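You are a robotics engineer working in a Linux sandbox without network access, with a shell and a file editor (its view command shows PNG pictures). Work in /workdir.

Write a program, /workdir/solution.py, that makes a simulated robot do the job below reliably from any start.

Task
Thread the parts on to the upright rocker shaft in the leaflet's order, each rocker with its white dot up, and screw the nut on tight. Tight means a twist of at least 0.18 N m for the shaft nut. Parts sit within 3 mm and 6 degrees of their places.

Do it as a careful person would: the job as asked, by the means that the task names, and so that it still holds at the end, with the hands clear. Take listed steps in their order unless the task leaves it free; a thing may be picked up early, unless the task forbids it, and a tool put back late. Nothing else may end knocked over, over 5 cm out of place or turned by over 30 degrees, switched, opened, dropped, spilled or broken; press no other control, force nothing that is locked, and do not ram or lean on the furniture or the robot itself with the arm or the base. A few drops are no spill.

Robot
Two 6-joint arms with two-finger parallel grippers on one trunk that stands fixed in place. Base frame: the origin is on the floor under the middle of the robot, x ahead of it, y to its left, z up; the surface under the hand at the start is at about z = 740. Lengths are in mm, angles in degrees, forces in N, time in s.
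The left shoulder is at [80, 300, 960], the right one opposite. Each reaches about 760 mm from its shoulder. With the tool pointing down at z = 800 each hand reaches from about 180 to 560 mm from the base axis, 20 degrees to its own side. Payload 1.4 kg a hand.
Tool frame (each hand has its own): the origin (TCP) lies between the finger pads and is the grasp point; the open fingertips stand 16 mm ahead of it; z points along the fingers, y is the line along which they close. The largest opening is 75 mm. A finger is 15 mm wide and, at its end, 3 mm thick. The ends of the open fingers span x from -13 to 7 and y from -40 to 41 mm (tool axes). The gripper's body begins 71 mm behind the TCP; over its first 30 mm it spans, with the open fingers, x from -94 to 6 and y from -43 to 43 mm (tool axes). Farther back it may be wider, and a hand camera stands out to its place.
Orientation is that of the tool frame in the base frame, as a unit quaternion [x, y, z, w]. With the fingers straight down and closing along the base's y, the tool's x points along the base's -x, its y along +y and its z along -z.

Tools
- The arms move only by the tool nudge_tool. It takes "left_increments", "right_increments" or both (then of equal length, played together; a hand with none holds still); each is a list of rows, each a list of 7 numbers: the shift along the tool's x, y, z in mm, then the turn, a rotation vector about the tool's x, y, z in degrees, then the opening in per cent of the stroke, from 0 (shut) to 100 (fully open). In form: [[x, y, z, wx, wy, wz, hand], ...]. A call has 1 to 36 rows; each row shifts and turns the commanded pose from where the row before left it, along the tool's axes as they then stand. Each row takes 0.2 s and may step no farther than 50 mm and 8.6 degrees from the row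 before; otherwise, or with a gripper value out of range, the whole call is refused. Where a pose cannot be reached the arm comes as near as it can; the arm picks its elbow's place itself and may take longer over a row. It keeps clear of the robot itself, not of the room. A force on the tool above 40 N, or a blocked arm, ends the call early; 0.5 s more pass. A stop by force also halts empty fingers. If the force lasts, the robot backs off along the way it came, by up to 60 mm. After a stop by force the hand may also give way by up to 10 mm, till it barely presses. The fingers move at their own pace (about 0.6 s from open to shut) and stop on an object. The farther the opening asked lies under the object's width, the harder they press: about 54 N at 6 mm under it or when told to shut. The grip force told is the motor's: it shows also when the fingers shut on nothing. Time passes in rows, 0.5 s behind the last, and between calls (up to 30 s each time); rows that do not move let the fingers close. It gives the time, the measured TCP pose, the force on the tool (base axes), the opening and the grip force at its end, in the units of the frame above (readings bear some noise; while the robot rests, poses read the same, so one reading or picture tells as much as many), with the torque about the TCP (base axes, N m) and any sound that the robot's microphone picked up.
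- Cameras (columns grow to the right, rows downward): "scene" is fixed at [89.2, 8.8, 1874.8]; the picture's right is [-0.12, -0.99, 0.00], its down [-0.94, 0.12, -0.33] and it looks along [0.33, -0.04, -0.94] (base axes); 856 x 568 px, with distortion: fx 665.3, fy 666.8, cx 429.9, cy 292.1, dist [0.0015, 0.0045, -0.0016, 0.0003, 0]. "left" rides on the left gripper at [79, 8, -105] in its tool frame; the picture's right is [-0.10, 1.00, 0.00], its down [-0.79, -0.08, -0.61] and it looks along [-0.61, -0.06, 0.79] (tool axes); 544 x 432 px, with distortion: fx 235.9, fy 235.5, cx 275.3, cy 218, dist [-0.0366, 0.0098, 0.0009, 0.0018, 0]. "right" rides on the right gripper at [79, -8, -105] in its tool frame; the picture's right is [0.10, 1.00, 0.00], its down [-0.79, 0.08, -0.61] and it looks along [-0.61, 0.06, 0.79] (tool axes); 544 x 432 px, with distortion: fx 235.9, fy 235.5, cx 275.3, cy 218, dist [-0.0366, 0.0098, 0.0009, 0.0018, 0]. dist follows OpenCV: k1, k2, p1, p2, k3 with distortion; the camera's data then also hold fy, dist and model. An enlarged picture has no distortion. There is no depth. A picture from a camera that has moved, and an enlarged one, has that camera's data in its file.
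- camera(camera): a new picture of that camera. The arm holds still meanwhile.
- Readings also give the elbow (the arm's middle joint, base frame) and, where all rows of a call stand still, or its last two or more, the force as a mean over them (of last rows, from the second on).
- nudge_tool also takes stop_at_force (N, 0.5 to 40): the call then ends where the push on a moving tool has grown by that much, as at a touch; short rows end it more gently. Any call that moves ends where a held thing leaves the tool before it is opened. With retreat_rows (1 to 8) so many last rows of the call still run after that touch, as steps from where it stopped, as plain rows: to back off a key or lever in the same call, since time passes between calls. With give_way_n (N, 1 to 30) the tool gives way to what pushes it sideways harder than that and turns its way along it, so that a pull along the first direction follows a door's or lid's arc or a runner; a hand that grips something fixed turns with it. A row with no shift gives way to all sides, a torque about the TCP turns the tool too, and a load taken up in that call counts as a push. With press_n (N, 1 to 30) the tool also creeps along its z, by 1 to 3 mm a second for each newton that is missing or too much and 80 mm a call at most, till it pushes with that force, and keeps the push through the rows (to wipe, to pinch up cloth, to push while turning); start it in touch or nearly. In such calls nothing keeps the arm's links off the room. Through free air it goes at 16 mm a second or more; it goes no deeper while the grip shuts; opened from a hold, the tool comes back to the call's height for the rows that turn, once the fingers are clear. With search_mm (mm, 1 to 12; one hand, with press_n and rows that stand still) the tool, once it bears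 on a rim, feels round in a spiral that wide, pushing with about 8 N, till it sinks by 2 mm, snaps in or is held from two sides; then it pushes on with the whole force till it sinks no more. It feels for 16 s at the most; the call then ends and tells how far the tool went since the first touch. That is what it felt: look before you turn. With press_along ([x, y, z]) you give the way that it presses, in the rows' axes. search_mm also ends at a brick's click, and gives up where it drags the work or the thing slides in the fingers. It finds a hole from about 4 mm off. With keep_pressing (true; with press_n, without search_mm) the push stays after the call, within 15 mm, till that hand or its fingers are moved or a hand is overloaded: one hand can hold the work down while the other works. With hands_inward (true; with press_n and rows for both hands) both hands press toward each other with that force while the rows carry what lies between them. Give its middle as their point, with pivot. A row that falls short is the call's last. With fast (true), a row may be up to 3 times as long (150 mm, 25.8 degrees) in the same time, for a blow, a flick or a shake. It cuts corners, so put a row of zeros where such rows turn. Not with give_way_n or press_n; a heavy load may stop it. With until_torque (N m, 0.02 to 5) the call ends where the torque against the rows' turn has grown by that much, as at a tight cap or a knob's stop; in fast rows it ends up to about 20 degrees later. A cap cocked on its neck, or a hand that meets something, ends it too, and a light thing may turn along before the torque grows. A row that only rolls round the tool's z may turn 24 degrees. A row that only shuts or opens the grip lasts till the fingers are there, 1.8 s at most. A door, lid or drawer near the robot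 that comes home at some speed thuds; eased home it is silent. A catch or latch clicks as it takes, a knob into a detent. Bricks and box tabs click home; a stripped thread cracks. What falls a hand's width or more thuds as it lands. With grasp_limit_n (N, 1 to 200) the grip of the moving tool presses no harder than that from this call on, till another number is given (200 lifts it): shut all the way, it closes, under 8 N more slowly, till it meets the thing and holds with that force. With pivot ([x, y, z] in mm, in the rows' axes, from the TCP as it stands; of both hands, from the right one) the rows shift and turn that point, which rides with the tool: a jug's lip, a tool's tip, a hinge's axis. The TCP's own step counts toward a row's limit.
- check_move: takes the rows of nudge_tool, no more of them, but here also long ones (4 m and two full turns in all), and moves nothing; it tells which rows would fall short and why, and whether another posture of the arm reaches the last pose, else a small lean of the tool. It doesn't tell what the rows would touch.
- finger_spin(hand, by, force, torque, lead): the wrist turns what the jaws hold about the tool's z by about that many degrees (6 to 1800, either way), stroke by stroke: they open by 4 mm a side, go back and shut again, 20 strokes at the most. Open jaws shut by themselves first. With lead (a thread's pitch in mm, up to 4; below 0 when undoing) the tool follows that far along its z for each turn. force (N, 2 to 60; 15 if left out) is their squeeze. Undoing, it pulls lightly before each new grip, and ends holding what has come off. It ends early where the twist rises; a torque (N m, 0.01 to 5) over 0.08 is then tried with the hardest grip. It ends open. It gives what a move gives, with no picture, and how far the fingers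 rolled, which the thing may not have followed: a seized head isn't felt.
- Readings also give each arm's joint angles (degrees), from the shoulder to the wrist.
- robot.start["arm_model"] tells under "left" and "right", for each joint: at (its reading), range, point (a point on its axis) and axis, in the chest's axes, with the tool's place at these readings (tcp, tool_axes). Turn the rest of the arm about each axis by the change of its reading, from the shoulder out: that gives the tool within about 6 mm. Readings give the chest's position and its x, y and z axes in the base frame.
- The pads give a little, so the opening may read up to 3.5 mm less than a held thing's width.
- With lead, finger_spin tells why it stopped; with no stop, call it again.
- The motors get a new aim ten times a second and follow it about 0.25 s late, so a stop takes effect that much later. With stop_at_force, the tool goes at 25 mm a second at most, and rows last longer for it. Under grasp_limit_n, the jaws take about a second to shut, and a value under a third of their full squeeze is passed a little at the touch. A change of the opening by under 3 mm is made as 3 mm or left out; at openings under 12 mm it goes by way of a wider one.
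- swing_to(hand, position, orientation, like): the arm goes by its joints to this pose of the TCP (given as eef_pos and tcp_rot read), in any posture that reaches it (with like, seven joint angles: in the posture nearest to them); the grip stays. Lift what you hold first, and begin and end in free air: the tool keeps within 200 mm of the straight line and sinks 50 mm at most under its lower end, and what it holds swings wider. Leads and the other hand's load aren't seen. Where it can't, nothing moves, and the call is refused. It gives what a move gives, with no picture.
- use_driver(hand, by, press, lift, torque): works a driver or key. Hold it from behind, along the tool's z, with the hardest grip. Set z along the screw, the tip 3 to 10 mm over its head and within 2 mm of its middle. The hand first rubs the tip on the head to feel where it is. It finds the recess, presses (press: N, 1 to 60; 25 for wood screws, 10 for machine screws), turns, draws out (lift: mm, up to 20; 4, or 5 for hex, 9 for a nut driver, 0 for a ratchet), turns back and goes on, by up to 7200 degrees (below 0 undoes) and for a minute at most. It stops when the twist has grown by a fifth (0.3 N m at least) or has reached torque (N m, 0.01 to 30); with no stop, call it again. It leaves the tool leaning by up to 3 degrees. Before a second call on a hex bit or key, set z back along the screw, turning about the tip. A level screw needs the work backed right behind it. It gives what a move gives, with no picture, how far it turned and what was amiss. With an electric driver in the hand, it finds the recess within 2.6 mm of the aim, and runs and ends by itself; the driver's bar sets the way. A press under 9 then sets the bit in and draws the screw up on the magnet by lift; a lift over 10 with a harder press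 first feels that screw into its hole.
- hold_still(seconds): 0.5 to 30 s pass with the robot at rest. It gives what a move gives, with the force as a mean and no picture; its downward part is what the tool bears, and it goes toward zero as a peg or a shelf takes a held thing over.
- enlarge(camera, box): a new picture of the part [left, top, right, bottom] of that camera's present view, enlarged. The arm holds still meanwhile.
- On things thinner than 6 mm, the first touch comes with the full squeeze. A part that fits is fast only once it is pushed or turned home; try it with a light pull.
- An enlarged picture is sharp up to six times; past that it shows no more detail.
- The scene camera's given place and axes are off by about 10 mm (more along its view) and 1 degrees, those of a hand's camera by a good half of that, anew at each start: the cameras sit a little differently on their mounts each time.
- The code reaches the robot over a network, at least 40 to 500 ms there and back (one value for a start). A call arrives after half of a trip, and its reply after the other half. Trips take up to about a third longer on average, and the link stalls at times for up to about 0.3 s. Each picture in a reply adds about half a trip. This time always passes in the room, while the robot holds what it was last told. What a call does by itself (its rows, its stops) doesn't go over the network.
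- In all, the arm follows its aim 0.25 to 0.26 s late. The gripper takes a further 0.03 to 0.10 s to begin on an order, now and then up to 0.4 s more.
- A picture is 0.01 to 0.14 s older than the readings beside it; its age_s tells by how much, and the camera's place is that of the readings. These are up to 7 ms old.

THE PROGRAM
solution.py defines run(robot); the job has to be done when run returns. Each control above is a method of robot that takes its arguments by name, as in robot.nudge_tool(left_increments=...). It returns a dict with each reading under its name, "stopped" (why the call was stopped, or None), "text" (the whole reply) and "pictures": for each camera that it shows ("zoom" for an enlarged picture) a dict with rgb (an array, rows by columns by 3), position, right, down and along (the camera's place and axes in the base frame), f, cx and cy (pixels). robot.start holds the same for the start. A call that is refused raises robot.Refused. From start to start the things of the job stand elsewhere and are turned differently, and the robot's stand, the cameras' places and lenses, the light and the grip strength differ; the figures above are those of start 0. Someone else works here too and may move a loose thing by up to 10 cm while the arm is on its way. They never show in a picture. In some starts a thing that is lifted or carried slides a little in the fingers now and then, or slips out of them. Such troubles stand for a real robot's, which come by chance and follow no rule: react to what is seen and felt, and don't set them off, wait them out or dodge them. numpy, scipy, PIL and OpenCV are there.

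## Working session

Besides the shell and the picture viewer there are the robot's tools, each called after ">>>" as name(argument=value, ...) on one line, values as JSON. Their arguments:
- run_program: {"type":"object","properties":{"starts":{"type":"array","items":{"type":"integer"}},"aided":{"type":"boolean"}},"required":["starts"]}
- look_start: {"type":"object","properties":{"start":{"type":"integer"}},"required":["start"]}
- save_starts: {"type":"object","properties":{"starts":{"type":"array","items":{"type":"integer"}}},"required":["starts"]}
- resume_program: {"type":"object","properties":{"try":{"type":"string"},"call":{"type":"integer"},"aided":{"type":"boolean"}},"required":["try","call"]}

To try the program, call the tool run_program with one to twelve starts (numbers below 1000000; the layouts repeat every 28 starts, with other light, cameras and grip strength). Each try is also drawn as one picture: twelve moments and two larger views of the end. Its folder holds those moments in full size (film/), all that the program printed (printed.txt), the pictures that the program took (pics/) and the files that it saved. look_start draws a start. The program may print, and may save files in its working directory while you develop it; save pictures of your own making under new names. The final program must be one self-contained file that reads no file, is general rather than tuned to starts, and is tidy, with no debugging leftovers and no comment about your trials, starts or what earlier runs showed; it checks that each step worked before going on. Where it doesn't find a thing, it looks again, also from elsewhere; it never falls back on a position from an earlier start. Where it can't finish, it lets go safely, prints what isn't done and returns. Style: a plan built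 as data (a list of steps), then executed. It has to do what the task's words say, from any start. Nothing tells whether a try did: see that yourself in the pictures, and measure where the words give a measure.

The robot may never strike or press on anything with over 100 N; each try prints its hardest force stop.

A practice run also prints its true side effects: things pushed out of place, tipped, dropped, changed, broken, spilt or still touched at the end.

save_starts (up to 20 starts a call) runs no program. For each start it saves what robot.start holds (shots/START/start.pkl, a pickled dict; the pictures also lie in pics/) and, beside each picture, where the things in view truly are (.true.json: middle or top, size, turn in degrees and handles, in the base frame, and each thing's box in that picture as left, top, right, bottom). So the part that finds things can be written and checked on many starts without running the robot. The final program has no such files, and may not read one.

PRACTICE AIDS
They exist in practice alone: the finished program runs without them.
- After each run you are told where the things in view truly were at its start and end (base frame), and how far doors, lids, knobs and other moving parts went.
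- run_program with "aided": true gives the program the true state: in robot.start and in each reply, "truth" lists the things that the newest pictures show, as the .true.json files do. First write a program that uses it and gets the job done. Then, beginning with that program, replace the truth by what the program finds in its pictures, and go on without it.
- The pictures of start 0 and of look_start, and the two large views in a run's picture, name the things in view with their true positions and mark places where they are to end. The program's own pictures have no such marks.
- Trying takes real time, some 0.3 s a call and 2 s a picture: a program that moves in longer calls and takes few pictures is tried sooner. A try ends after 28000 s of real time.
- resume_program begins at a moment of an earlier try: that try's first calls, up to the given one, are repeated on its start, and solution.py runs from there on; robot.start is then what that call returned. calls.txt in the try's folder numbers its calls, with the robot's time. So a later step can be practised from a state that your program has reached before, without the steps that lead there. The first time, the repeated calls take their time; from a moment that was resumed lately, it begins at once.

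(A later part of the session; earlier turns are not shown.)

>>> run_program(starts=[236,393,386,388,197,205], aided=true)

```text
start 236: the program ran to its end; ended at 1864 s after 694 calls; force stops 0; side effects: none; picture: runs/067_start236/film.png
truly, at the start (base frame, mm): inlet rocker middle [543.0, -93.0, 747.0], turned 30.0 degrees; shaft pedestal middle [558.0, 104.0, 749.0], turned 171.0 degrees; exhaust rocker middle [327.0, -83.0, 747.0], turned -66.0 degrees; spacer spring middle [249.0, 66.0, 750.0], turned -31.0 degrees; inlet rocker middle [443.0, 102.0, 747.0], turned -75.0 degrees; shaft pedestal middle [489.0, -304.0, 749.0], turned 135.0 degrees; exhaust rocker middle [339.0, -335.0, 747.0], turned 25.0 degrees; inlet rocker middle [381.0, 158.0, 747.0], turned 102.0 degrees; shaft pedestal middle [302.0, 148.0, 749.0], turned -118.0 degrees; exhaust rocker middle [348.0, -179.0, 747.0], turned -163.0 degrees; end collar middle [481.0, -26.0, 744.0], turned -41.0 degrees; shaft nut middle [577.0, -237.0, 747.0], turned -178.0 degrees; new nozzle middle [435.0, -430.0, 767.0], turned 90.0 degrees; new spacer middle [345.0, -430.0, 746.0], turned 90.0 degrees; rusty spacer middle [535.0, -430.0, 746.0], turned 90.0 degrees; sooty nozzle middle [545.0, -510.0, 767.0], turned 90.0 degrees
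truly, at the end (base frame, mm): inlet rocker middle [406.0, -62.0, 843.0], turned -90.0 degrees; shaft pedestal middle [396.0, -60.0, 925.0], turned -91.0 degrees; exhaust rocker middle [406.0, -64.0, 941.0], turned -91.0 degrees; spacer spring middle [405.0, -60.0, 826.0], turned -115.0 degrees; inlet rocker middle [405.0, -62.0, 777.0], turned -89.0 degrees; shaft pedestal middle [396.0, -60.0, 859.0], turned -91.0 degrees; exhaust rocker middle [405.0, -65.0, 875.0], turned -91.0 degrees; spacer spring middle [405.0, -60.0, 892.0], turned 67.0 degrees; inlet rocker middle [406.0, -62.0, 909.0], turned -91.0 degrees; shaft pedestal middle [396.0, -60.0, 793.0], turned -90.0 degrees; exhaust rocker middle [406.0, -64.0, 809.0], turned -88.0 degrees; end collar middle [405.0, -60.0, 952.0], turned -134.0 degrees; shaft nut middle [405.0, -60.0, 963.0], turned -152.0 degrees; right spares cupboard door middle [479.0, 588.0, 920.0], turned to 0.0 degrees (shut 0.0, open 105.0)
truly, parts that move: right spares cupboard door turns from 0 (shut) to 105 (open) degrees: 0 at the start, 0 to 0 on the way, 0 at the end
[81] make room round the shaft: the red exhaust rocker is not where it lay
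[694] cpu 490

start 393: the program ran to its end; ended at 2784 s after 998 calls; force stops 1, the hardest at 42 N; side effects: none; picture: runs/067_start393/film.png
truly, at the start (base frame, mm): inlet rocker middle [328.0, -122.0, 747.0], turned 132.0 degrees; shaft pedestal middle [619.0, -9.0, 749.0], turned 156.0 degrees; exhaust rocker middle [390.0, -262.0, 747.0], turned 1.0 degrees; spacer spring middle [364.0, 125.0, 750.0], turned -72.0 degrees; inlet rocker middle [527.0, 100.0, 747.0], turned 99.0 degrees; shaft pedestal middle [402.0, -357.0, 749.0], turned -149.0 degrees; exhaust rocker middle [513.0, -189.0, 747.0], turned -13.0 degrees; spacer spring middle [414.0, -168.0, 750.0], turned 9.0 degrees; inlet rocker middle [464.0, 54.0, 747.0], turned 90.0 degrees; shaft pedestal middle [692.0, 101.0, 749.0], turned -168.0 degrees; exhaust rocker middle [586.0, -106.0, 747.0], turned 84.0 degrees; end collar middle [355.0, 78.0, 744.0], turned -51.0 degrees; shaft nut middle [347.0, -16.0, 747.0], turned -24.0 degrees; new spacer middle [395.0, -430.0, 746.0], turned 90.0 degrees; new nozzle middle [485.0, -430.0, 767.0], turned 90.0 degrees; rusty spacer middle [585.0, -430.0, 746.0], turned 90.0 degrees
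truly, at the end (base frame, mm): inlet rocker middle [455.0, -62.0, 777.0], turned -88.0 degrees; shaft pedestal middle [446.0, -60.0, 793.0], turned -90.0 degrees; exhaust rocker middle [455.0, -65.0, 875.0], turned -93.0 degrees; spacer spring middle [455.0, -60.0, 892.0], turned -152.0 degrees; inlet rocker middle [455.0, -62.0, 843.0], turned -93.0 degrees; shaft pedestal middle [446.0, -60.0, 925.0], turned -95.0 degrees; exhaust rocker middle [456.0, -65.0, 809.0], turned -89.0 degrees; spacer spring middle [455.0, -60.0, 826.0], turned -27.0 degrees; inlet rocker middle [455.0, -62.0, 909.0], turned -93.0 degrees; shaft pedestal middle [446.0, -60.0, 859.0], turned -92.0 degrees; exhaust rocker middle [456.0, -64.0, 941.0], turned -95.0 degrees; end collar middle [456.0, -60.0, 952.0], turned -121.0 degrees; shaft nut middle [455.0, -60.0, 963.0], turned -72.0 degrees; new spacer middle [395.0, -430.0, 746.0], turned 90.0 degrees
truly, parts that move: right spares cupboard door turns from 0 (shut) to 105 (open) degrees: 0 at the start, 0 to 0 on the way, 0 at the end
[151] thread on a pedestal: the right hand is off its way
[153] withdraw: the right hand is off its way
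[186] thread on a pedestal: the right hand was stopped: stopped in row 4 (right hand): the held thing left the tool; the commanded pose is now the measured one
[207] thread on a pedestal: the right hand is off its way
[209] withdraw: the right hand is off its way
[415] thread on a pedestal: the right hand is off its way
[417] withdraw: the right hand is off its way
[435] thread on a pedestal: the right hand is off its way
[437] withdraw: the right hand is off its way
[439] withdraw: the right hand is off its way
[457] thread on a pedestal: the right hand was stopped: stopped in row 24 (right hand): the force on the tool passed its limit at 42 N (the readings are from after the stop); the commanded pose is now the measured one
[592] thread on a spring: the spring is not where it lay
[612] thread on a spring: the spring is not where it lay
[747] thread on a pedestal: the pedestal is not where it lay
[998] cpu 1147

start 386: the program ran to its end; ended at 1489 s after 633 calls; force stops 0; side effects: none; picture: runs/067_start386/film.png
truly, at the start (base frame, mm): inlet rocker middle [316.0, 208.0, 747.0], turned -113.0 degrees; shaft pedestal middle [460.0, -28.0, 749.0], turned -56.0 degrees; exhaust rocker middle [385.0, -122.0, 747.0], turned -13.0 degrees; spacer spring middle [566.0, 16.0, 750.0], turned -109.0 degrees; inlet rocker middle [551.0, 83.0, 747.0], turned -141.0 degrees; shaft pedestal middle [313.0, -51.0, 749.0], turned 127.0 degrees; exhaust rocker middle [486.0, -180.0, 747.0], turned -158.0 degrees; spacer spring middle [408.0, 153.0, 750.0], turned 137.0 degrees; inlet rocker middle [302.0, 112.0, 747.0], turned -143.0 degrees; shaft pedestal middle [452.0, 216.0, 749.0], turned -111.0 degrees; exhaust rocker middle [563.0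, -101.0, 747.0], turned 152.0 degrees; end collar middle [370.0, -217.0, 744.0], turned -160.0 degrees; shaft nut middle [266.0, 44.0, 747.0], turned -162.0 degrees; new nozzle middle [435.0, -330.0, 767.0], turned 90.0 degrees; new spacer middle [345.0, -330.0, 746.0], turned 90.0 degrees; rusty spacer middle [535.0, -330.0, 746.0], turned 90.0 degrees
truly, at the end (base frame, mm): inlet rocker middle [406.0, 38.0, 777.0], turned -90.0 degrees; shaft pedestal middle [395.0, 40.0, 925.0], turned -90.0 degrees; exhaust rocker middle [406.0, 36.0, 941.0], turned -90.0 degrees; spacer spring middle [405.0, 40.0, 892.0], turned -144.0 degrees; inlet rocker middle [405.0, 38.0, 909.0], turned -90.0 degrees; shaft pedestal middle [395.0, 40.0, 859.0], turned -90.0 degrees; exhaust rocker middle [406.0, 36.0, 809.0], turned -88.0 degrees; spacer spring middle [405.0, 40.0, 826.0], turned 97.0 degrees; inlet rocker middle [406.0, 38.0, 843.0], turned -89.0 degrees; shaft pedestal middle [396.0, 40.0, 793.0], turned -90.0 degrees; exhaust rocker middle [405.0, 36.0, 875.0], turned -90.0 degrees; end collar middle [405.0, 40.0, 952.0], turned 170.0 degrees; shaft nut middle [405.0, 40.0, 963.0], turned -79.0 degrees; new spacer middle [345.0, -330.0, 746.0], turned 90.0 degrees
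truly, parts that move: right spares cupboard door turns from 0 (shut) to 105 (open) degrees: 0 at the start, 0 to 0 on the way, 0 at the end
[499] start the nut on its thread: the right hand was stopped: stopped in row 4 (right hand): the held thing left the tool; the commanded pose is now the measured one
[633] cpu 326

start 388: the program ran to its end; ended at 1565 s after 633 calls; force stops 0; side effects: none; picture: runs/067_start388/film.png
truly, at the start (base frame, mm): inlet rocker middle [397.0, -35.0, 747.0], turned -132.0 degrees; shaft pedestal middle [274.0, 48.0, 749.0], turned 139.0 degrees; exhaust rocker middle [571.0, -54.0, 747.0], turned -77.0 degrees; spacer spring middle [259.0, -61.0, 750.0], turned 70.0 degrees; inlet rocker middle [517.0, 59.0, 747.0], turned -62.0 degrees; shaft pedestal middle [434.0, -113.0, 749.0], turned -95.0 degrees; exhaust rocker middle [451.0, -205.0, 747.0], turned -65.0 degrees; spacer spring middle [267.0, -17.0, 750.0], turned 148.0 degrees; inlet rocker middle [489.0, 264.0, 747.0], turned 29.0 degrees; shaft pedestal middle [524.0, 174.0, 749.0], turned 131.0 degrees; exhaust rocker middle [420.0, 227.0, 747.0], turned -87.0 degrees; end collar middle [384.0, 307.0, 744.0], turned -104.0 degrees; shaft nut middle [329.0, -159.0, 747.0], turned -67.0 degrees; new nozzle middle [435.0, -280.0, 767.0], turned 90.0 degrees; new spacer middle [345.0, -280.0, 746.0], turned 90.0 degrees; rusty spacer middle [535.0, -280.0, 746.0], turned 90.0 degrees
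truly, at the end (base frame, mm): inlet rocker middle [405.0, 88.0, 909.0], turned -92.0 degrees; shaft pedestal middle [396.0, 90.0, 859.0], turned -93.0 degrees; exhaust rocker middle [405.0, 86.0, 875.0], turned -92.0 degrees; inlet rocker middle [405.0, 88.0, 777.0], turned -89.0 degrees; shaft pedestal middle [396.0, 90.0, 793.0], turned -89.0 degrees; exhaust rocker middle [406.0, 86.0, 941.0], turned -95.0 degrees; inlet rocker middle [406.0, 87.0, 843.0], turned -91.0 degrees; shaft pedestal middle [396.0, 91.0, 925.0], turned -94.0 degrees; exhaust rocker middle [406.0, 86.0, 809.0], turned -89.0 degrees; end collar middle [405.0, 89.0, 951.0], turned 171.0 degrees; shaft nut middle [405.0, 90.0, 962.0], turned -60.0 degrees; right spares cupboard door middle [479.0, 738.0, 920.0], turned to 0.0 degrees (shut 0.0, open 105.0); new spacer middle [345.0, -280.0, 746.0], turned 90.0 degrees; scrap tray middle [405.0, -700.0, 755.0], turned -90.0 degrees
truly, parts that move: right spares cupboard door turns from 0 (shut) to 105 (open) degrees: 0 at the start, 0 to 0 on the way, 0 at the end
[89] thread on a pedestal: the pedestal is not where it lay
[633] cpu 398

start 197: the program ran to its end; ended at 1587 s after 700 calls; force stops 0; side effects: none; picture: runs/067_start197/film.png
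truly, at the start (base frame, mm): inlet rocker middle [328.0, -122.0, 747.0], turned 132.0 degrees; shaft pedestal middle [619.0, -9.0, 749.0], turned 156.0 degrees; exhaust rocker middle [390.0, -262.0, 747.0], turned 1.0 degrees; spacer spring middle [364.0, 125.0, 750.0], turned -72.0 degrees; inlet rocker middle [527.0, 100.0, 747.0], turned 99.0 degrees; shaft pedestal middle [402.0, -357.0, 749.0], turned -149.0 degrees; exhaust rocker middle [513.0, -189.0, 747.0], turned -13.0 degrees; spacer spring middle [414.0, -168.0, 750.0], turned 9.0 degrees; inlet rocker middle [464.0, 54.0, 747.0], turned 90.0 degrees; shaft pedestal middle [692.0, 101.0, 749.0], turned -168.0 degrees; exhaust rocker middle [586.0, -106.0, 747.0], turned 84.0 degrees; end collar middle [355.0, 78.0, 744.0], turned -51.0 degrees; shaft nut middle [347.0, -16.0, 747.0], turned -24.0 degrees; new spacer middle [395.0, -430.0, 746.0], turned 90.0 degrees; new nozzle middle [485.0, -430.0, 767.0], turned 90.0 degrees; sooty nozzle middle [595.0, -510.0, 767.0], turned 90.0 degrees
truly, at the end (base frame, mm): inlet rocker middle [455.0, -62.0, 777.0], turned -90.0 degrees; shaft pedestal middle [446.0, -60.0, 793.0], turned -90.0 degrees; exhaust rocker middle [456.0, -65.0, 875.0], turned -90.0 degrees; spacer spring middle [456.0, -60.0, 826.0], turned -127.0 degrees; inlet rocker middle [456.0, -62.0, 843.0], turned -89.0 degrees; shaft pedestal middle [446.0, -60.0, 925.0], turned -90.0 degrees; exhaust rocker middle [456.0, -64.0, 809.0], turned -89.0 degrees; spacer spring middle [455.0, -60.0, 892.0], turned -35.0 degrees; inlet rocker middle [456.0, -62.0, 909.0], turned -90.0 degrees; shaft pedestal middle [446.0, -60.0, 859.0], turned -90.0 degrees; exhaust rocker middle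 [456.0, -64.0, 941.0], turned -91.0 degrees; end collar middle [455.0, -60.0, 952.0], turned -103.0 degrees; shaft nut middle [455.0, -60.0, 963.0], turned -40.0 degrees; new spacer middle [395.0, -430.0, 746.0], turned 90.0 degrees; right spares cupboard door middle [529.0, 588.0, 920.0], turned to 0.0 degrees (shut 0.0, open 105.0)
truly, parts that move: right spares cupboard door turns from 0 (shut) to 105 (open) degrees: 0 at the start, 0 to 0 on the way, 0 at the end
[130] thread on a pedestal: the pedestal is not where it lay
[700] cpu 328

start 205: the program ran to its end; ended at 1551 s after 625 calls; force stops 0; side effects: none; picture: runs/067_start205/film.png
truly, at the start (base frame, mm): inlet rocker middle [436.0, -27.0, 747.0], turned -11.0 degrees; shaft pedestal middle [424.0, 88.0, 749.0], turned 128.0 degrees; exhaust rocker middle [302.0, -415.0, 747.0], turned -175.0 degrees; spacer spring middle [413.0, -231.0, 750.0], turned -126.0 degrees; inlet rocker middle [328.0, 109.0, 747.0], turned -30.0 degrees; shaft pedestal middle [530.0, -5.0, 749.0], turned -129.0 degrees; exhaust rocker middle [625.0, -350.0, 747.0], turned -175.0 degrees; spacer spring middle [275.0, -120.0, 750.0], turned 34.0 degrees; inlet rocker middle [433.0, -298.0, 747.0], turned 54.0 degrees; shaft pedestal middle [531.0, 105.0, 749.0], turned -73.0 degrees; exhaust rocker middle [260.0, -257.0, 747.0], turned -58.0 degrees; end collar middle [336.0, 9.0, 744.0], turned 131.0 degrees; shaft nut middle [498.0, -144.0, 747.0], turned 81.0 degrees; new nozzle middle [435.0, -480.0, 767.0], turned 90.0 degrees; new spacer middle [345.0, -480.0, 746.0], turned 90.0 degrees; rusty spacer middle [535.0, -480.0, 746.0], turned 90.0 degrees
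truly, at the end (base frame, mm): inlet rocker middle [406.0, -112.0, 777.0], turned -90.0 degrees; shaft pedestal middle [395.0, -110.0, 925.0], turned -91.0 degrees; exhaust rocker middle [406.0, -114.0, 875.0], turned -90.0 degrees; spacer spring middle [405.0, -110.0, 826.0], turned -154.0 degrees; inlet rocker middle [406.0, -112.0, 843.0], turned -90.0 degrees; shaft pedestal middle [396.0, -110.0, 859.0], turned -90.0 degrees; exhaust rocker middle [406.0, -114.0, 941.0], turned -91.0 degrees; spacer spring middle [405.0, -110.0, 892.0], turned -61.0 degrees; inlet rocker middle [406.0, -112.0, 909.0], turned -91.0 degrees; shaft pedestal middle [396.0, -110.0, 793.0], turned -90.0 degrees; exhaust rocker middle [406.0, -114.0, 809.0], turned -90.0 degrees; end collar middle [405.0, -110.0, 952.0], turned 57.0 degrees; shaft nut middle [405.0, -110.0, 963.0], turned 42.0 degrees; new spacer middle [345.0, -480.0, 746.0], turned 90.0 degrees; right spares cupboard door middle [479.0, 538.0, 920.0], turned to 0.0 degrees (shut 0.0, open 105.0); new nozzle middle [435.0, -480.0, 767.0], turned 90.0 degrees
truly, parts that move: right spares cupboard door turns from 0 (shut) to 105 (open) degrees: 0 at the start, 0 to 0 on the way, 0 at the end
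[625] cpu 306
```

```bash
cd /workdir && ls && wc -l src/*.py
```

```text
C2.pkl
W.pkl
__pycache__
base0.py
body.pkl
build.sh
dbg.py
dbg2.py
dev.py
dots.pkl
ed.py
exp.py
exp_back.py
exp_drop.py
exp_edge.py
exp_flip.py
exp_foot.py
exp_jam.py
exp_nut.py
exp_nut2.py
exp_one.py
exp_pile.py
exp_spr.py
exp_thread.py
exp_trace.py
foot.pkl
fr.pkl
id1.pkl
id2.pkl
kin0.py
kin_12.pkl
kin_14.pkl
kin_2.pkl
kinres.pkl
lg.sh
lib0.py
meas.py
meas2.py
mk.py
mont.py
o1.txt
o2.txt
o24.txt
p1.py
p2.py
p3.py
pics
r_new.pkl
r_old.pkl
resume.sh
routes.pkl
runs
shots
solution.py
src
src_v1
src_v2
src_v3
src_v4
src_v5
src_v6
src_v7
st1.py
st2.py
start0
t1.py
t10.py
t11.py
t12.py
t13.py
t14.py
t15.py
t16.py
t17.py
t18.py
t19.py
t2.py
t20.py
t21.py
t22.py
t23.py
t24.py
t25.py
t26.py
t27.py
t3.py
t30.py
t31.py
t4.py
t40.py
t41.py
t42.py
t43.py
t44.py
t45.py
t46.py
t5.py
t50.py
t51.py
t52.py
t53.py
t6.py
t60.py
t61.py
t62.py
t63.py
t64.py
t65.py
t66.py
t67.py
t7.py
t70.py
t71.py
t72.py
t73.py
t74.py
t75.py
t76.py
t77.py
t78.py
t79.py
t8.py
t80.py
t81.py
t82.py
t83.py
t84.py
t85.py
t86.py
t87.py
t9.py
tune.py
view
wr.sh
    82 src/a_geom.py
   160 src/b_shapes.py
   180 src/c_fit.py
    67 src/d_reach.py
   147 src/e_room.py
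   306 src/f_arm.py
    93 src/g_chart.py
   135 src/h_kinds.py
   166 src/i_bench.py
   246 src/j_plan.py
   516 src/k_job.py
  2098 total
```

```bash
cd /workdir && cat src/k_job.py
```

```text
# ---------------------------------------------------------------- the job

PLATE_VIEWS = [(0, 170, 170, 10), (-40, 150, 230, 25), (40, 150, 230, 25), (0, 110, 245, 35)]
FULL, GUIDING, LIGHT, SLACK = 200, 15, 6, 2     # grips, N
LOOKOUTS = [(230, 5, 50, 0, 13, 0), (230, -40, 50, 0, 13, 0), (360, -35, 70, 0, 26, 0)]     # polar, of the left hand
PITCH = 1.5
SNUG, TIGHT, FIRM = 0.15, 0.25, 0.40      # N m, as read: the joints add a little
WRINGS = [(120, SNUG, 9 * 360), (96, FIRM, 96), (24, TIGHT, 96)]     # degrees a stroke, its stop, degrees in all


def steps_between(start, end, pitch):
    return np.linspace(start, end, int(np.max(np.abs(np.subtract(end, start)) / pitch)) + 2)[1:]


class Job:
    def __init__(self, robot):
        self.arms = [Arm(robot, name) for name in SIDES]
        self.robot, self.bench = robot, Bench(robot, self.arms)
        self.tried = []     # the holds that have been tried for the part that is due
        self.origin = None     # where the part in the hand lay on the bench
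        self.evictions, self.regrips, self.twist = 0, 0, 0.0

    # -- getting ready

    def clear_view(self):
        for arm in self.arms:
            distance, bearing = to_polar(arm.side, arm.pose)[:2]
            arm.glide([(distance, bearing, 50, 0, 35, 0), folded(bearing), folded(arm.parking[1]), arm.parking])

    def park(self, arm):
        if not arm.is_parked:
            arm.travel(from_polar(arm.side, arm.parking)[0], self.bench.room())

    def look_around(self, notice):
        """Holds each hand's camera high over the bench, for what the scene camera does not show."""
        for arm in self.arms:
            arm.open_to(75)
            lookouts = np.multiply(LOOKOUTS, [1, arm.side, 1, 1, 1, 1])
            arm.glide([folded(arm.parking[1])])
            for lookout in lookouts:
                arm.glide([lookout])
                notice(arm)
            arm.glide([lookouts[1], folded(arm.parking[1]), arm.parking])

    def find_shaft(self):
        bench = self.bench
        if not bench.find_plate([Chart(bench.overview())]):
            charts = []
            self.look_around(lambda arm: charts.append(Chart(arm.overview())))
            if not bench.find_plate(charts):
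                raise Trouble("the plate with the shaft is not to be seen")
        bench.survey()

    def calibrate_arms(self):
        for arm in self.arms:
            self.calibrate(arm)
            self.park(arm)

    def calibrate(self, arm):
        """Looks at the plate and its shaft from several sides to learn how far the arm's readings are off."""
        plate, room = self.bench.plate, self.bench.room()
        corners = carry(plate, np.vstack([SLAB, ROD]))
        sightings = 0
        for slant, distance, height, lean in PLATE_VIEWS:
            heading = to_polar(arm.side, plate)[1] + slant
            places = [plate[:3, 3] + turn(UP * heading) @ [-distance - more, 0, height] for more in range(0, 200, 20)]
            views = hand_pose(places, heading, lean)
            views = views[ease(arm, views[:, None], room, 75) > 6]
            if len(views) and arm.route(views[0], room, 22) is not None:
                arm.travel(views[0], room)
                if sightings < 2:
                    arm.calibrate_camera()
                exact = spread(*np.zeros(6))
                sightings += arm.find(arm.view(corners, exact), FIXTURE, plate, exact, 0.45, (), 60) is not None
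        if not sightings:
            raise Trouble(f"the {arm.name} hand's camera does not find the plate")

    def find_parts(self):
        """Where parts are missing, looks for them with the hands' cameras."""
        bench = self.bench
        if len(bench.parts + bench.threaded) <= len(ORDER):
            self.search_bench()

    def search_bench(self):
        bench = self.bench
        bench.strangers = []
        self.look_around(lambda arm: bench.note_lumps(bench.chart(arm.overview()), arm.picture))

    def make_room(self):
        """Gets parts that lie hard by the shaft into the open before the stack stands in the way."""
        while self.evictions < 6:
            self.evictions += 1
            self.bench.survey()
            choice = eviction(self.bench, self.arms)
            if choice is None:
                break
            getattr(self, choice.how)(choice)

    # -- on the bench

    @staticmethod
    def see_on_bench(arm, part, doubt):
        """The pose of a loose part as it seems to an empty hand, made level about the point where it is taken."""
        kind, picture = part.kind, arm.view(part.corners, doubt)
        frame = arm.find(picture, kind.solids, part.frame, doubt, 0.42)
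        if frame is None:
            fit = propped_up(picture, kind, part.frame)
            if fit is None:
                raise Trouble(f"the {kind.name} is not where it lay")
            frame = fit.frame
        place = carry(frame, kind.grip_height * UP) - kind.grip_height * UP
        return level(place, yaw_of(frame if kind.sides else part.frame))

    def come_down(self, choice, height, opening):
        """Brings the fingertips on to the axis of a loose part, looking at it twice on the way."""
        part, (arm, slant, lean, _) = choice.part, choice.hold
        kind, room = part.kind, self.bench.room_without(part)
        arm.open_to(WIDE, grasp_limit_n=FULL)
        arm.travel(hand_on(part.frame, height + HOVER, slant, lean), self.bench.room())
        self.bench.parts.remove(part)
        for above, doubt in ((16, spread(6, 6, 0.5, 0.3, 0.3, 3)), (0, spread(1, 1, 0.5, 0.3, 0.3, 1))):
            part.frame = self.see_on_bench(arm, part, doubt)
            if bench_ease([choice.hold], part.frame, height, opening, room)[0] < -4:
                raise Trouble(f"the {kind.name} lies otherwise than it did")
            if arm.opening > opening + 5:
                arm.open_to(opening)
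            arm.move([hand_on(part.frame, height + above, slant, lean)], 10.0)
        arm.settle(hand_on(part.frame, height, slant, lean), (2.0, 2.0, 1.5))

    def pick(self, choice):
        arm = choice.hold.arm
        self.come_down(choice, choice.part.kind.grip_height, WIDE)
        self.take_hold(arm, choice.part, FULL)
        self.origin = choice.part.frame
        arm.move([moved(arm.pose, HOVER * UP)], 12.0)
        self.check_load(arm)

    @staticmethod
    def take_hold(arm, part, force):
        kind, held = part.kind, inverse(arm.pose) @ part.frame
        held[1, 3] = -held[1, 2] * kind.grip_height
        arm.open_to(0, grasp_limit_n=force)
        if not kind.width - 5 < arm.opening < kind.width + 3:
            raise Trouble(f"the fingers have not got the {kind.name} by its hub")
        arm.load = Part(kind, held)

    @staticmethod
    def check_load(arm):
        if arm.opening < arm.load.kind.width - 8:
            raise Trouble(f"the {arm.load.kind.name} has left the fingers")

    def see_load(self, arm, also=(), screens=()):
        """Measures how the part sits in the hand; gives the picture, which takes in some more points."""
        self.check_load(arm)
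        kind, heading = arm.load.kind, yaw_of(arm.pose) + 180
        picture = arm.picture(np.vstack([carry(arm.pose, arm.load.corners), *also]), 10)
        expected = arm.load_pose
        expected = moved(expected, -arm.pose[:3, 1] * carry(arm.load.frame, kind.grip_height * UP)[1])
        screens = arm.hand_solids() + list(screens)

        def fitted(slip):
            doubt = turned_spread(heading, 2 * slip, 0.3, 2 * slip, 1, 5 * slip, 5 * slip)
            return locate(picture, kind.solids, expected, doubt, screens, 40 * slip)

        fit = fitted(1)
        if fit.quality < 0.5:
            fit = fitted(3)
        if fit.quality < 0.3:
            raise Trouble(f"the {kind.name} is not to be made out in the hand")
        arm.load.frame = inverse(arm.pose) @ fit.frame
        return picture

    @staticmethod
    def bearing_at(arm, frame):
        """The pose of the hand that has its load in this pose."""
        return frame @ inverse(arm.load.frame)

    def lay_down(self, arm, place):
        arm.travel(self.bearing_at(arm, moved(place, HOVER * UP)), self.bench.room())
        self.see_load(arm)
        arm.move([self.bearing_at(arm, moved(place, 6 * UP))], 12.0)
        arm.move([self.bearing_at(arm, moved(place, -1 * UP))], 3.0, free=False)
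        self.let_go(arm, WIDE)
        arm.move([moved(arm.pose, HOVER * UP)], 12.0)

    def let_go(self, arm, opening):
        arm.load = self.origin = None
        arm.open_to(opening)

    def lay(self, choice):
        self.pick(choice)
        self.lay_down(choice.hold.arm, choice.goal)
        self.park(choice.hold.arm)

    def push(self, choice):
        """Slides or topples a part with the shut fingers, along a way that is given in the part's frame."""
        part, (arm, slant, lean, _) = choice.part, choice.hold
        self.come_down(choice, choice.goal[0][2] + 2, 0)
        arm.move(grip_pose(carry(part.frame, choice.goal), yaw_of(part.frame) + slant, lean), 9.0, free=False)
        arm.move([moved(arm.pose, HOVER * UP)], 10.0)
        self.park(arm)

    def roll(self, choice):
        """Turns a fallen part over: the hand tips it on to an edge, and it rolls over that between slack fingers."""
        self.pick(choice)
        arm, way = choice.hold.arm, rolling_way(choice.part, choice.hold)
        arm.move([moved(way[0], 25 * UP), way[0]], 10.0)
        self.origin = None
        arm.open_to(0, grasp_limit_n=SLACK)
        arm.move(way[1:], 4.0, free=False)
        self.let_go(arm, choice.part.kind.width + 22)
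        arm.move([backed_off(arm.pose), moved(backed_off(arm.pose), 25 * UP)], 10.0)
        self.park(arm)

    def seek(self, kind):
        """The loose parts of this kind; where none shows, it looks again, and then with the hands' cameras."""
        bench = self.bench
        bench.survey()
        if not bench.loose(kind):
            bench.survey(afresh=True)
        if not bench.loose(kind):
            self.search_bench()
        if not bench.loose(kind):
            raise Trouble(f"no {kind.name} is to be seen")
        return bench.loose(kind)

    def fetch(self, kind):
        """Gets a part of this kind into a hand, in a hold that can take it to its seat."""
        for _ in range(6):
            choice = choose(self.bench, self.arms, self.seek(kind), self.tried)
            self.tried.append(choice.hold)
            if choice.how == "take":
                self.pick(choice)
                return choice.hold, choice.goal
            getattr(self, choice.how)(choice)
            self.tried.pop()
        raise Trouble(f"no good hold on a {kind.name} was found")

    # -- on the shaft

    def see_shaft(self, arm, height):
        """Measures the load and, about this height, the shaft; gives the place of the shaft's foot as it seems."""
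        bench = self.bench
        centre = bench.on_shaft(height)
        below = [moved(centre, rise * UP)[:3, 3] for rise in (-45, 0)]
        picture = self.see_load(arm, below, placed(shaft(), bench.plate))
        solids = placed(shaft(bench.seat), bench.plate)
        if height < bench.seat + 40:
            solids += bench.stack[-1].solids if bench.stack else placed(plate(), bench.plate)
        solids = [(solid, inverse(centre) @ frame) for solid, frame in solids]
        screens = arm.hand_solids() + Part(arm.load.kind, arm.load_pose).solids
        frame = arm.find(picture, solids, centre, spread(*np.zeros(6)), 0.2, screens, 8)
        if frame is None:
            raise Trouble("the shaft is not to be made out")
        return frame[:3, 3] - height * UP

    def aim_at_tip(self, arm, heading):
        """Brings the load just over the tip; gives its pose there, taken down to the shaft's foot."""
        for height in (10, 4):
            foot = level(self.see_shaft(arm, TIP), self.yaw_for(arm, heading))
            target = self.bearing_at(arm, moved(foot, (TIP + height) * UP))
            if arm.freedom(target[None])[0] < -4:
                raise Trouble(f"the {arm.load.kind.name} has turned in the fingers")
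            arm.move([target], 6.0)
        arm.settle(target, (1.5, 1.5, 6))
        return foot

    def mount(self, arm, heading, height, slack):
        """Sets the load on the shaft at a height under the tip, and aims anew whenever it catches."""
        over_tip = level(self.bench.on_shaft(OVER_TIP)[:3, 3], self.yaw_for(arm, heading))
        arm.travel(self.bearing_at(arm, over_tip), self.bench.room())
        for _ in range(4):
            foot = self.aim_at_tip(arm, heading)
            if self.sink(arm, foot, height, 2.5, slack):
                return foot
            arm.move([self.bearing_at(arm, moved(foot, OVER_TIP * UP))], 6.0)
        raise Trouble(f"the {arm.load.kind.name} does not go on to the shaft")

    @staticmethod
    def yaw_for(arm, heading):
        """The yaw that the load has when it is level and the hand has this heading."""
        return heading + 90 - np.degrees(np.arctan2(arm.load.frame[1, 1], arm.load.frame[1, 0]))

    def sink(self, arm, foot, height, step, slack):
        """Takes the load down the shaft to a height; tells whether it has got there."""
        target = self.bearing_at(arm, moved(foot, height * UP))
        start = arm.pose[2, 3] - target[2, 3]
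        arm.move([moved(target, rise * UP) for rise in steps_between(start, 0, step)], step + 3, free=False)
        if arm.miss(target)[2] < -slack:
            arm.move([moved(target, 0.8 * max(arm.miss(target)[2], -10) * UP)], step + 3, free=False)
        self.check_load(arm)
        return arm.miss(target)[2] >= -slack

    def jiggle(self, arm, foot):
        """Works the load round in a small circle, under a light push, so that it finds the middle of the shaft."""
        under = self.bearing_at(arm, moved(foot, (arm.load_pose[2, 3] - TABLE - 8) * UP))
        arm.move([under] + [moved(under, aside) for aside in ring_points(6, 0, 3)[0]] + [under], 8.0, free=False)

    def lower(self, arm, foot, height, step, slack):
        """Sinks the load to a height; where it jams, it is jiggled, or eased up and centred on the shaft anew."""
        for _ in range(3):
            if self.sink(arm, foot, height, step, slack):
                return
            self.jiggle(arm, foot)
            if self.sink(arm, foot, height, step, slack):
                return
            arm.move([moved(arm.pose, 4 * UP)], 4.0, free=False)
            foot = level(self.see_shaft(arm, arm.load_pose[2, 3] - TABLE), yaw_of(foot))
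        raise Trouble(f"the {arm.load.kind.name} does not go down the shaft")

    def lean_back(self, arm, frame, lean):
        """Lets the load, which the shaft keeps level, turn between the fingers while the hand leans further."""
        start = self.bearing_at(arm, frame)
        centre = frame[:3, 3] + arm.load.kind.grip_height * UP
        angles = steps_between(0, to_polar(arm.side, start)[4] - lean, 3.0)
        poses = [swung(start, centre, start[:3, 1] * angle) for angle in angles]
        arm.open_to(0, grasp_limit_n=LIGHT)
        arm.move(poses, 7.0, free=False)
        arm.load.frame = inverse(poses[-1]) @ frame
        arm.open_to(0, grasp_limit_n=GUIDING)

    def swing(self, arm, frame, angle):
        arm.move([self.bearing_at(arm, moved(frame, spin=UP * part)) for part in steps_between(0, angle, 5.0)],
                 12.0, free=False)

    def leave_seat(self, arm):
        self.let_go(arm, arm.load.kind.width + 14)
        arm.move(way_out(arm.pose), 10.0)
        self.park(arm)

    def thread(self, kind):
        bench = self.bench
        (arm, _, lean, _), course = self.fetch(kind)
        foot = self.mount(arm, course.first, TIP - 9, 5.0)
        middle = max(LEAN_HEIGHT, bench.seat + 3)
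        for height in sorted({max(SHOULDER - 14, middle), middle}, reverse=True):
            self.lower(arm, foot, height, 4.0, 6.0)
        if course.lean != lean:
            self.lean_back(arm, moved(foot, middle * UP), course.lean)
        if kind.sides:
            self.swing(arm, moved(foot, middle * UP), wrap(bench.seat_yaw - yaw_of(foot)))
            foot = level(foot[:3, 3], bench.seat_yaw)
            for above, step in ((16, 10.0), (5, 4.0)):
                self.lower(arm, foot, min(middle, bench.seat + course.drop + above), step, 8.0)
                foot = level(self.see_shaft(arm, bench.seat), bench.seat_yaw)
        self.lower(arm, foot, bench.seat + course.drop + 0.5, 4.0, 6.0)
        self.leave_seat(arm)

    def is_threaded(self, kind):
        self.bench.newest, self.regrips = self.bench.find_on_shaft(kind), 0
        if self.bench.newest:
            self.tried = []
        return self.bench.newest is not None

    def see_on_shaft(self, arm, part):
        """The pose of a part on the shaft, as it seems to an empty hand."""
        doubt = spread(0.3, 0.3, 1.5, 1, 1, 1)
        screens = placed(shaft(), self.bench.plate)
        frame = arm.find(arm.view(part.corners, doubt), part.kind.solids, part.frame, doubt, 0.35, screens)
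        if frame is None:
            raise Trouble(f"the {part.kind.name} is not to be made out on the shaft")
        return level(frame[:3, 3], yaw_of(part.frame))

    def amiss(self):
        """Whether the newest part is too far from its place; a little more passes once it has been put right."""
        bench, part, slack = self.bench, self.bench.newest, 0.5 * self.regrips
        askew = abs(wrap(yaw_of(part.frame) - bench.seat_yaw)) if part.kind.sides else 0
        return askew > min(2.5, 5.5 - bench.lead) + slack or part.frame[2, 3] - TABLE - bench.seat > 3.5 + slack

    def put_right(self, kind):
        """Takes the newest part by its hub once more, if need be, to turn it to its place and push it home."""
        if not self.amiss():
            return
        bench, part = self.bench, self.bench.newest
        self.regrips += 1
        bench.survey()
        (arm, slant, lean, _), angle = best_regrip(bench, self.arms, part)
        arm.open_to(kind.width + 18, grasp_limit_n=FULL)
        arm.travel(backed_off(hand_on(part.frame, kind.grip_height, slant, lean)), bench.room())
        frame = self.see_on_shaft(arm, part)
        grip = hand_on(frame, kind.grip_height, slant, lean)
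        arm.move([way_out(grip)[0], grip], 8.0)
        arm.settle(grip)
        self.take_hold(arm, Part(kind, frame), GUIDING)
        self.swing(arm, moved(frame, 2 * UP), angle)
        foot = moved(frame, (TABLE - part.frame[2, 3]) * UP, angle * UP)
        self.lower(arm, foot, bench.seat, 4.0, 6.0)
        self.leave_seat(arm)

    def is_in_place(self, kind):
        bench = self.bench
        if self.regrips:
            bench.newest = bench.find_on_shaft(kind) or bench.newest
        if self.amiss():
            return False
        bench.stack.append(Part(kind, level(bench.on_shaft(bench.seat)[:3, 3], yaw_of(bench.newest.frame))))
        bench.newest = None
        return True

    # -- the nut

    def start_nut(self, kind):
        """Sets the nut on the tip and turns it into the thread."""
        (arm, *_), course = self.fetch(kind)
        foot = self.mount(arm, course.first, THREAD_START, 4.0)
        self.swing(arm, moved(foot, (THREAD_START - 1.5) * UP), -FIRST_TURN)
        self.leave_seat(arm)

    def tighten(self, kind):
        """Runs the nut down stroke by stroke until it is snug, and then turns it on until the twist is there.

        The last strokes are few and brisk, since the stack creeps round for as long as the nut drags on it.
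        """
        bench, nut = self.bench, self.bench.newest
        arm, lean, first, span = best_strokes(bench, self.arms)

        def around(angles, press=0.0):
            return grip_pose(nut.frame[:3, 3] + (kind.grip_height - press) * UP, first - angles, lean)

        arm.open_to(WIDE, grasp_limit_n=FULL)
        arm.travel(backed_off(around(0)), bench.room())
        nut.frame = self.see_on_shaft(arm, nut)
        arm.move([around(0)], 8.0)
        strokes = [(min(angle, span), stop) for angle, stop, most in WRINGS
                   for _ in range(int(most / min(angle, span)))]
        for number, (angle, stop) in enumerate(strokes):
            if self.twist >= min(stop, TIGHT):
                continue
            if number % 4 == 0:
                nut.frame = self.see_on_shaft(arm, nut)
            arm.settle(around(0))
            self.take_hold(arm, nut, FULL)
            self.twist = max(self.twist, arm.wring(around(steps_between(0, angle, 8.0), 1.0), stop))
            self.let_go(arm, WIDE)
            angle = wrap(first + 180 - yaw_of(arm.pose))
            nut.frame[2, 3] = max(nut.frame[2, 3] - PITCH * angle / 360, TABLE + bench.seat - 2)
            arm.move(around(steps_between(angle, 0, 8.0)), 17.0)
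        arm.move([backed_off(arm.pose)], 10.0)
        self.park(arm)

    def is_tight(self, kind):
        bench = self.bench
        bench.newest = bench.find_on_shaft(kind) or bench.newest
        return self.twist >= TIGHT and bench.newest.frame[2, 3] < TABLE + bench.seat + 3

    # -- when a step fails

    def withdraw(self, arm):
        """Lets go of what a hand holds, back where it lay unless it is well down the shaft, and parks the hand."""
        bench = self.bench
        held = arm.load is not None and arm.opening > arm.load.kind.width - 8
        at_shaft = arm.pose[2, 3] > TABLE + SEAT and bench.away(arm.pose) < 30
        height = arm.load_pose[2, 3] - TABLE if held else 0
        if held and self.origin is not None and (not at_shaft or height > max(bench.seat + 11, SHOULDER - 20)):
            arm.move([moved(arm.pose, (max(OVER_TIP - height, 5) if at_shaft else 20) * UP)], 6.0)
            self.lay_down(arm, self.origin)
        else:
            self.let_go(arm, max(WIDE, arm.opening + 10) if arm.opening > 6 else 0)
            if at_shaft:
                arm.move(way_out(arm.pose), 10.0)
            elif arm.pose[2, 3] < TABLE + HOVER:
                arm.move([moved(arm.pose, HOVER * UP)], 10.0)
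        self.park(arm)

    def recover(self):
        """Gets the hands out of the way and looks at the bench anew, for things may have moved."""
        if self.bench.top is None:
            return
        for arm in self.arms:
            for _ in range(3):
                if arm.is_parked or self.attempt("withdraw", self.withdraw, arm):
                    break
        self.bench.survey(afresh=True)

    def attempt(self, name, act, *things):
        """Tells whether an act went through, and says why not."""
        try:
            act(*things)
            return True
        except (Trouble, ValueError, self.robot.Refused) as trouble:
            print(f"{name}: {trouble}")
            return False


Step = namedtuple("Step", "name act check things", defaults=(None, ()))
PLAN = [Step("clear the scene camera's view", Job.clear_view),
        Step("find the shaft", Job.find_shaft),
        Step("calibrate the arms", Job.calibrate_arms),
        Step("find the parts", Job.find_parts),
        Step("make room round the shaft", Job.make_room),
        *(step for kind in ORDER for step in (
            Step(f"thread on a {kind.name}", Job.thread, Job.is_threaded, [kind]),
            Step(f"set the {kind.name} in its place", Job.put_right, Job.is_in_place, [kind]))),
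        Step("start the nut on its thread", Job.start_nut, Job.is_threaded, [NUT]),
        Step("screw the nut on tight", Job.tighten, Job.is_tight, [NUT])]
TRIES = 8


def carry_out(job, step):
    for _ in range(TRIES):
        went_through = job.attempt(step.name, step.act, job, *step.things)
        if not went_through:
            job.recover()
        if step.check(job, *step.things) if step.check else went_through:
            return True
    return False


def run(robot):
    job = Job(robot)
    for number, step in enumerate(PLAN):
        if not carry_out(job, step):
            print("Not done:", ", ".join(step.name for step in PLAN[number:]))
            return
```

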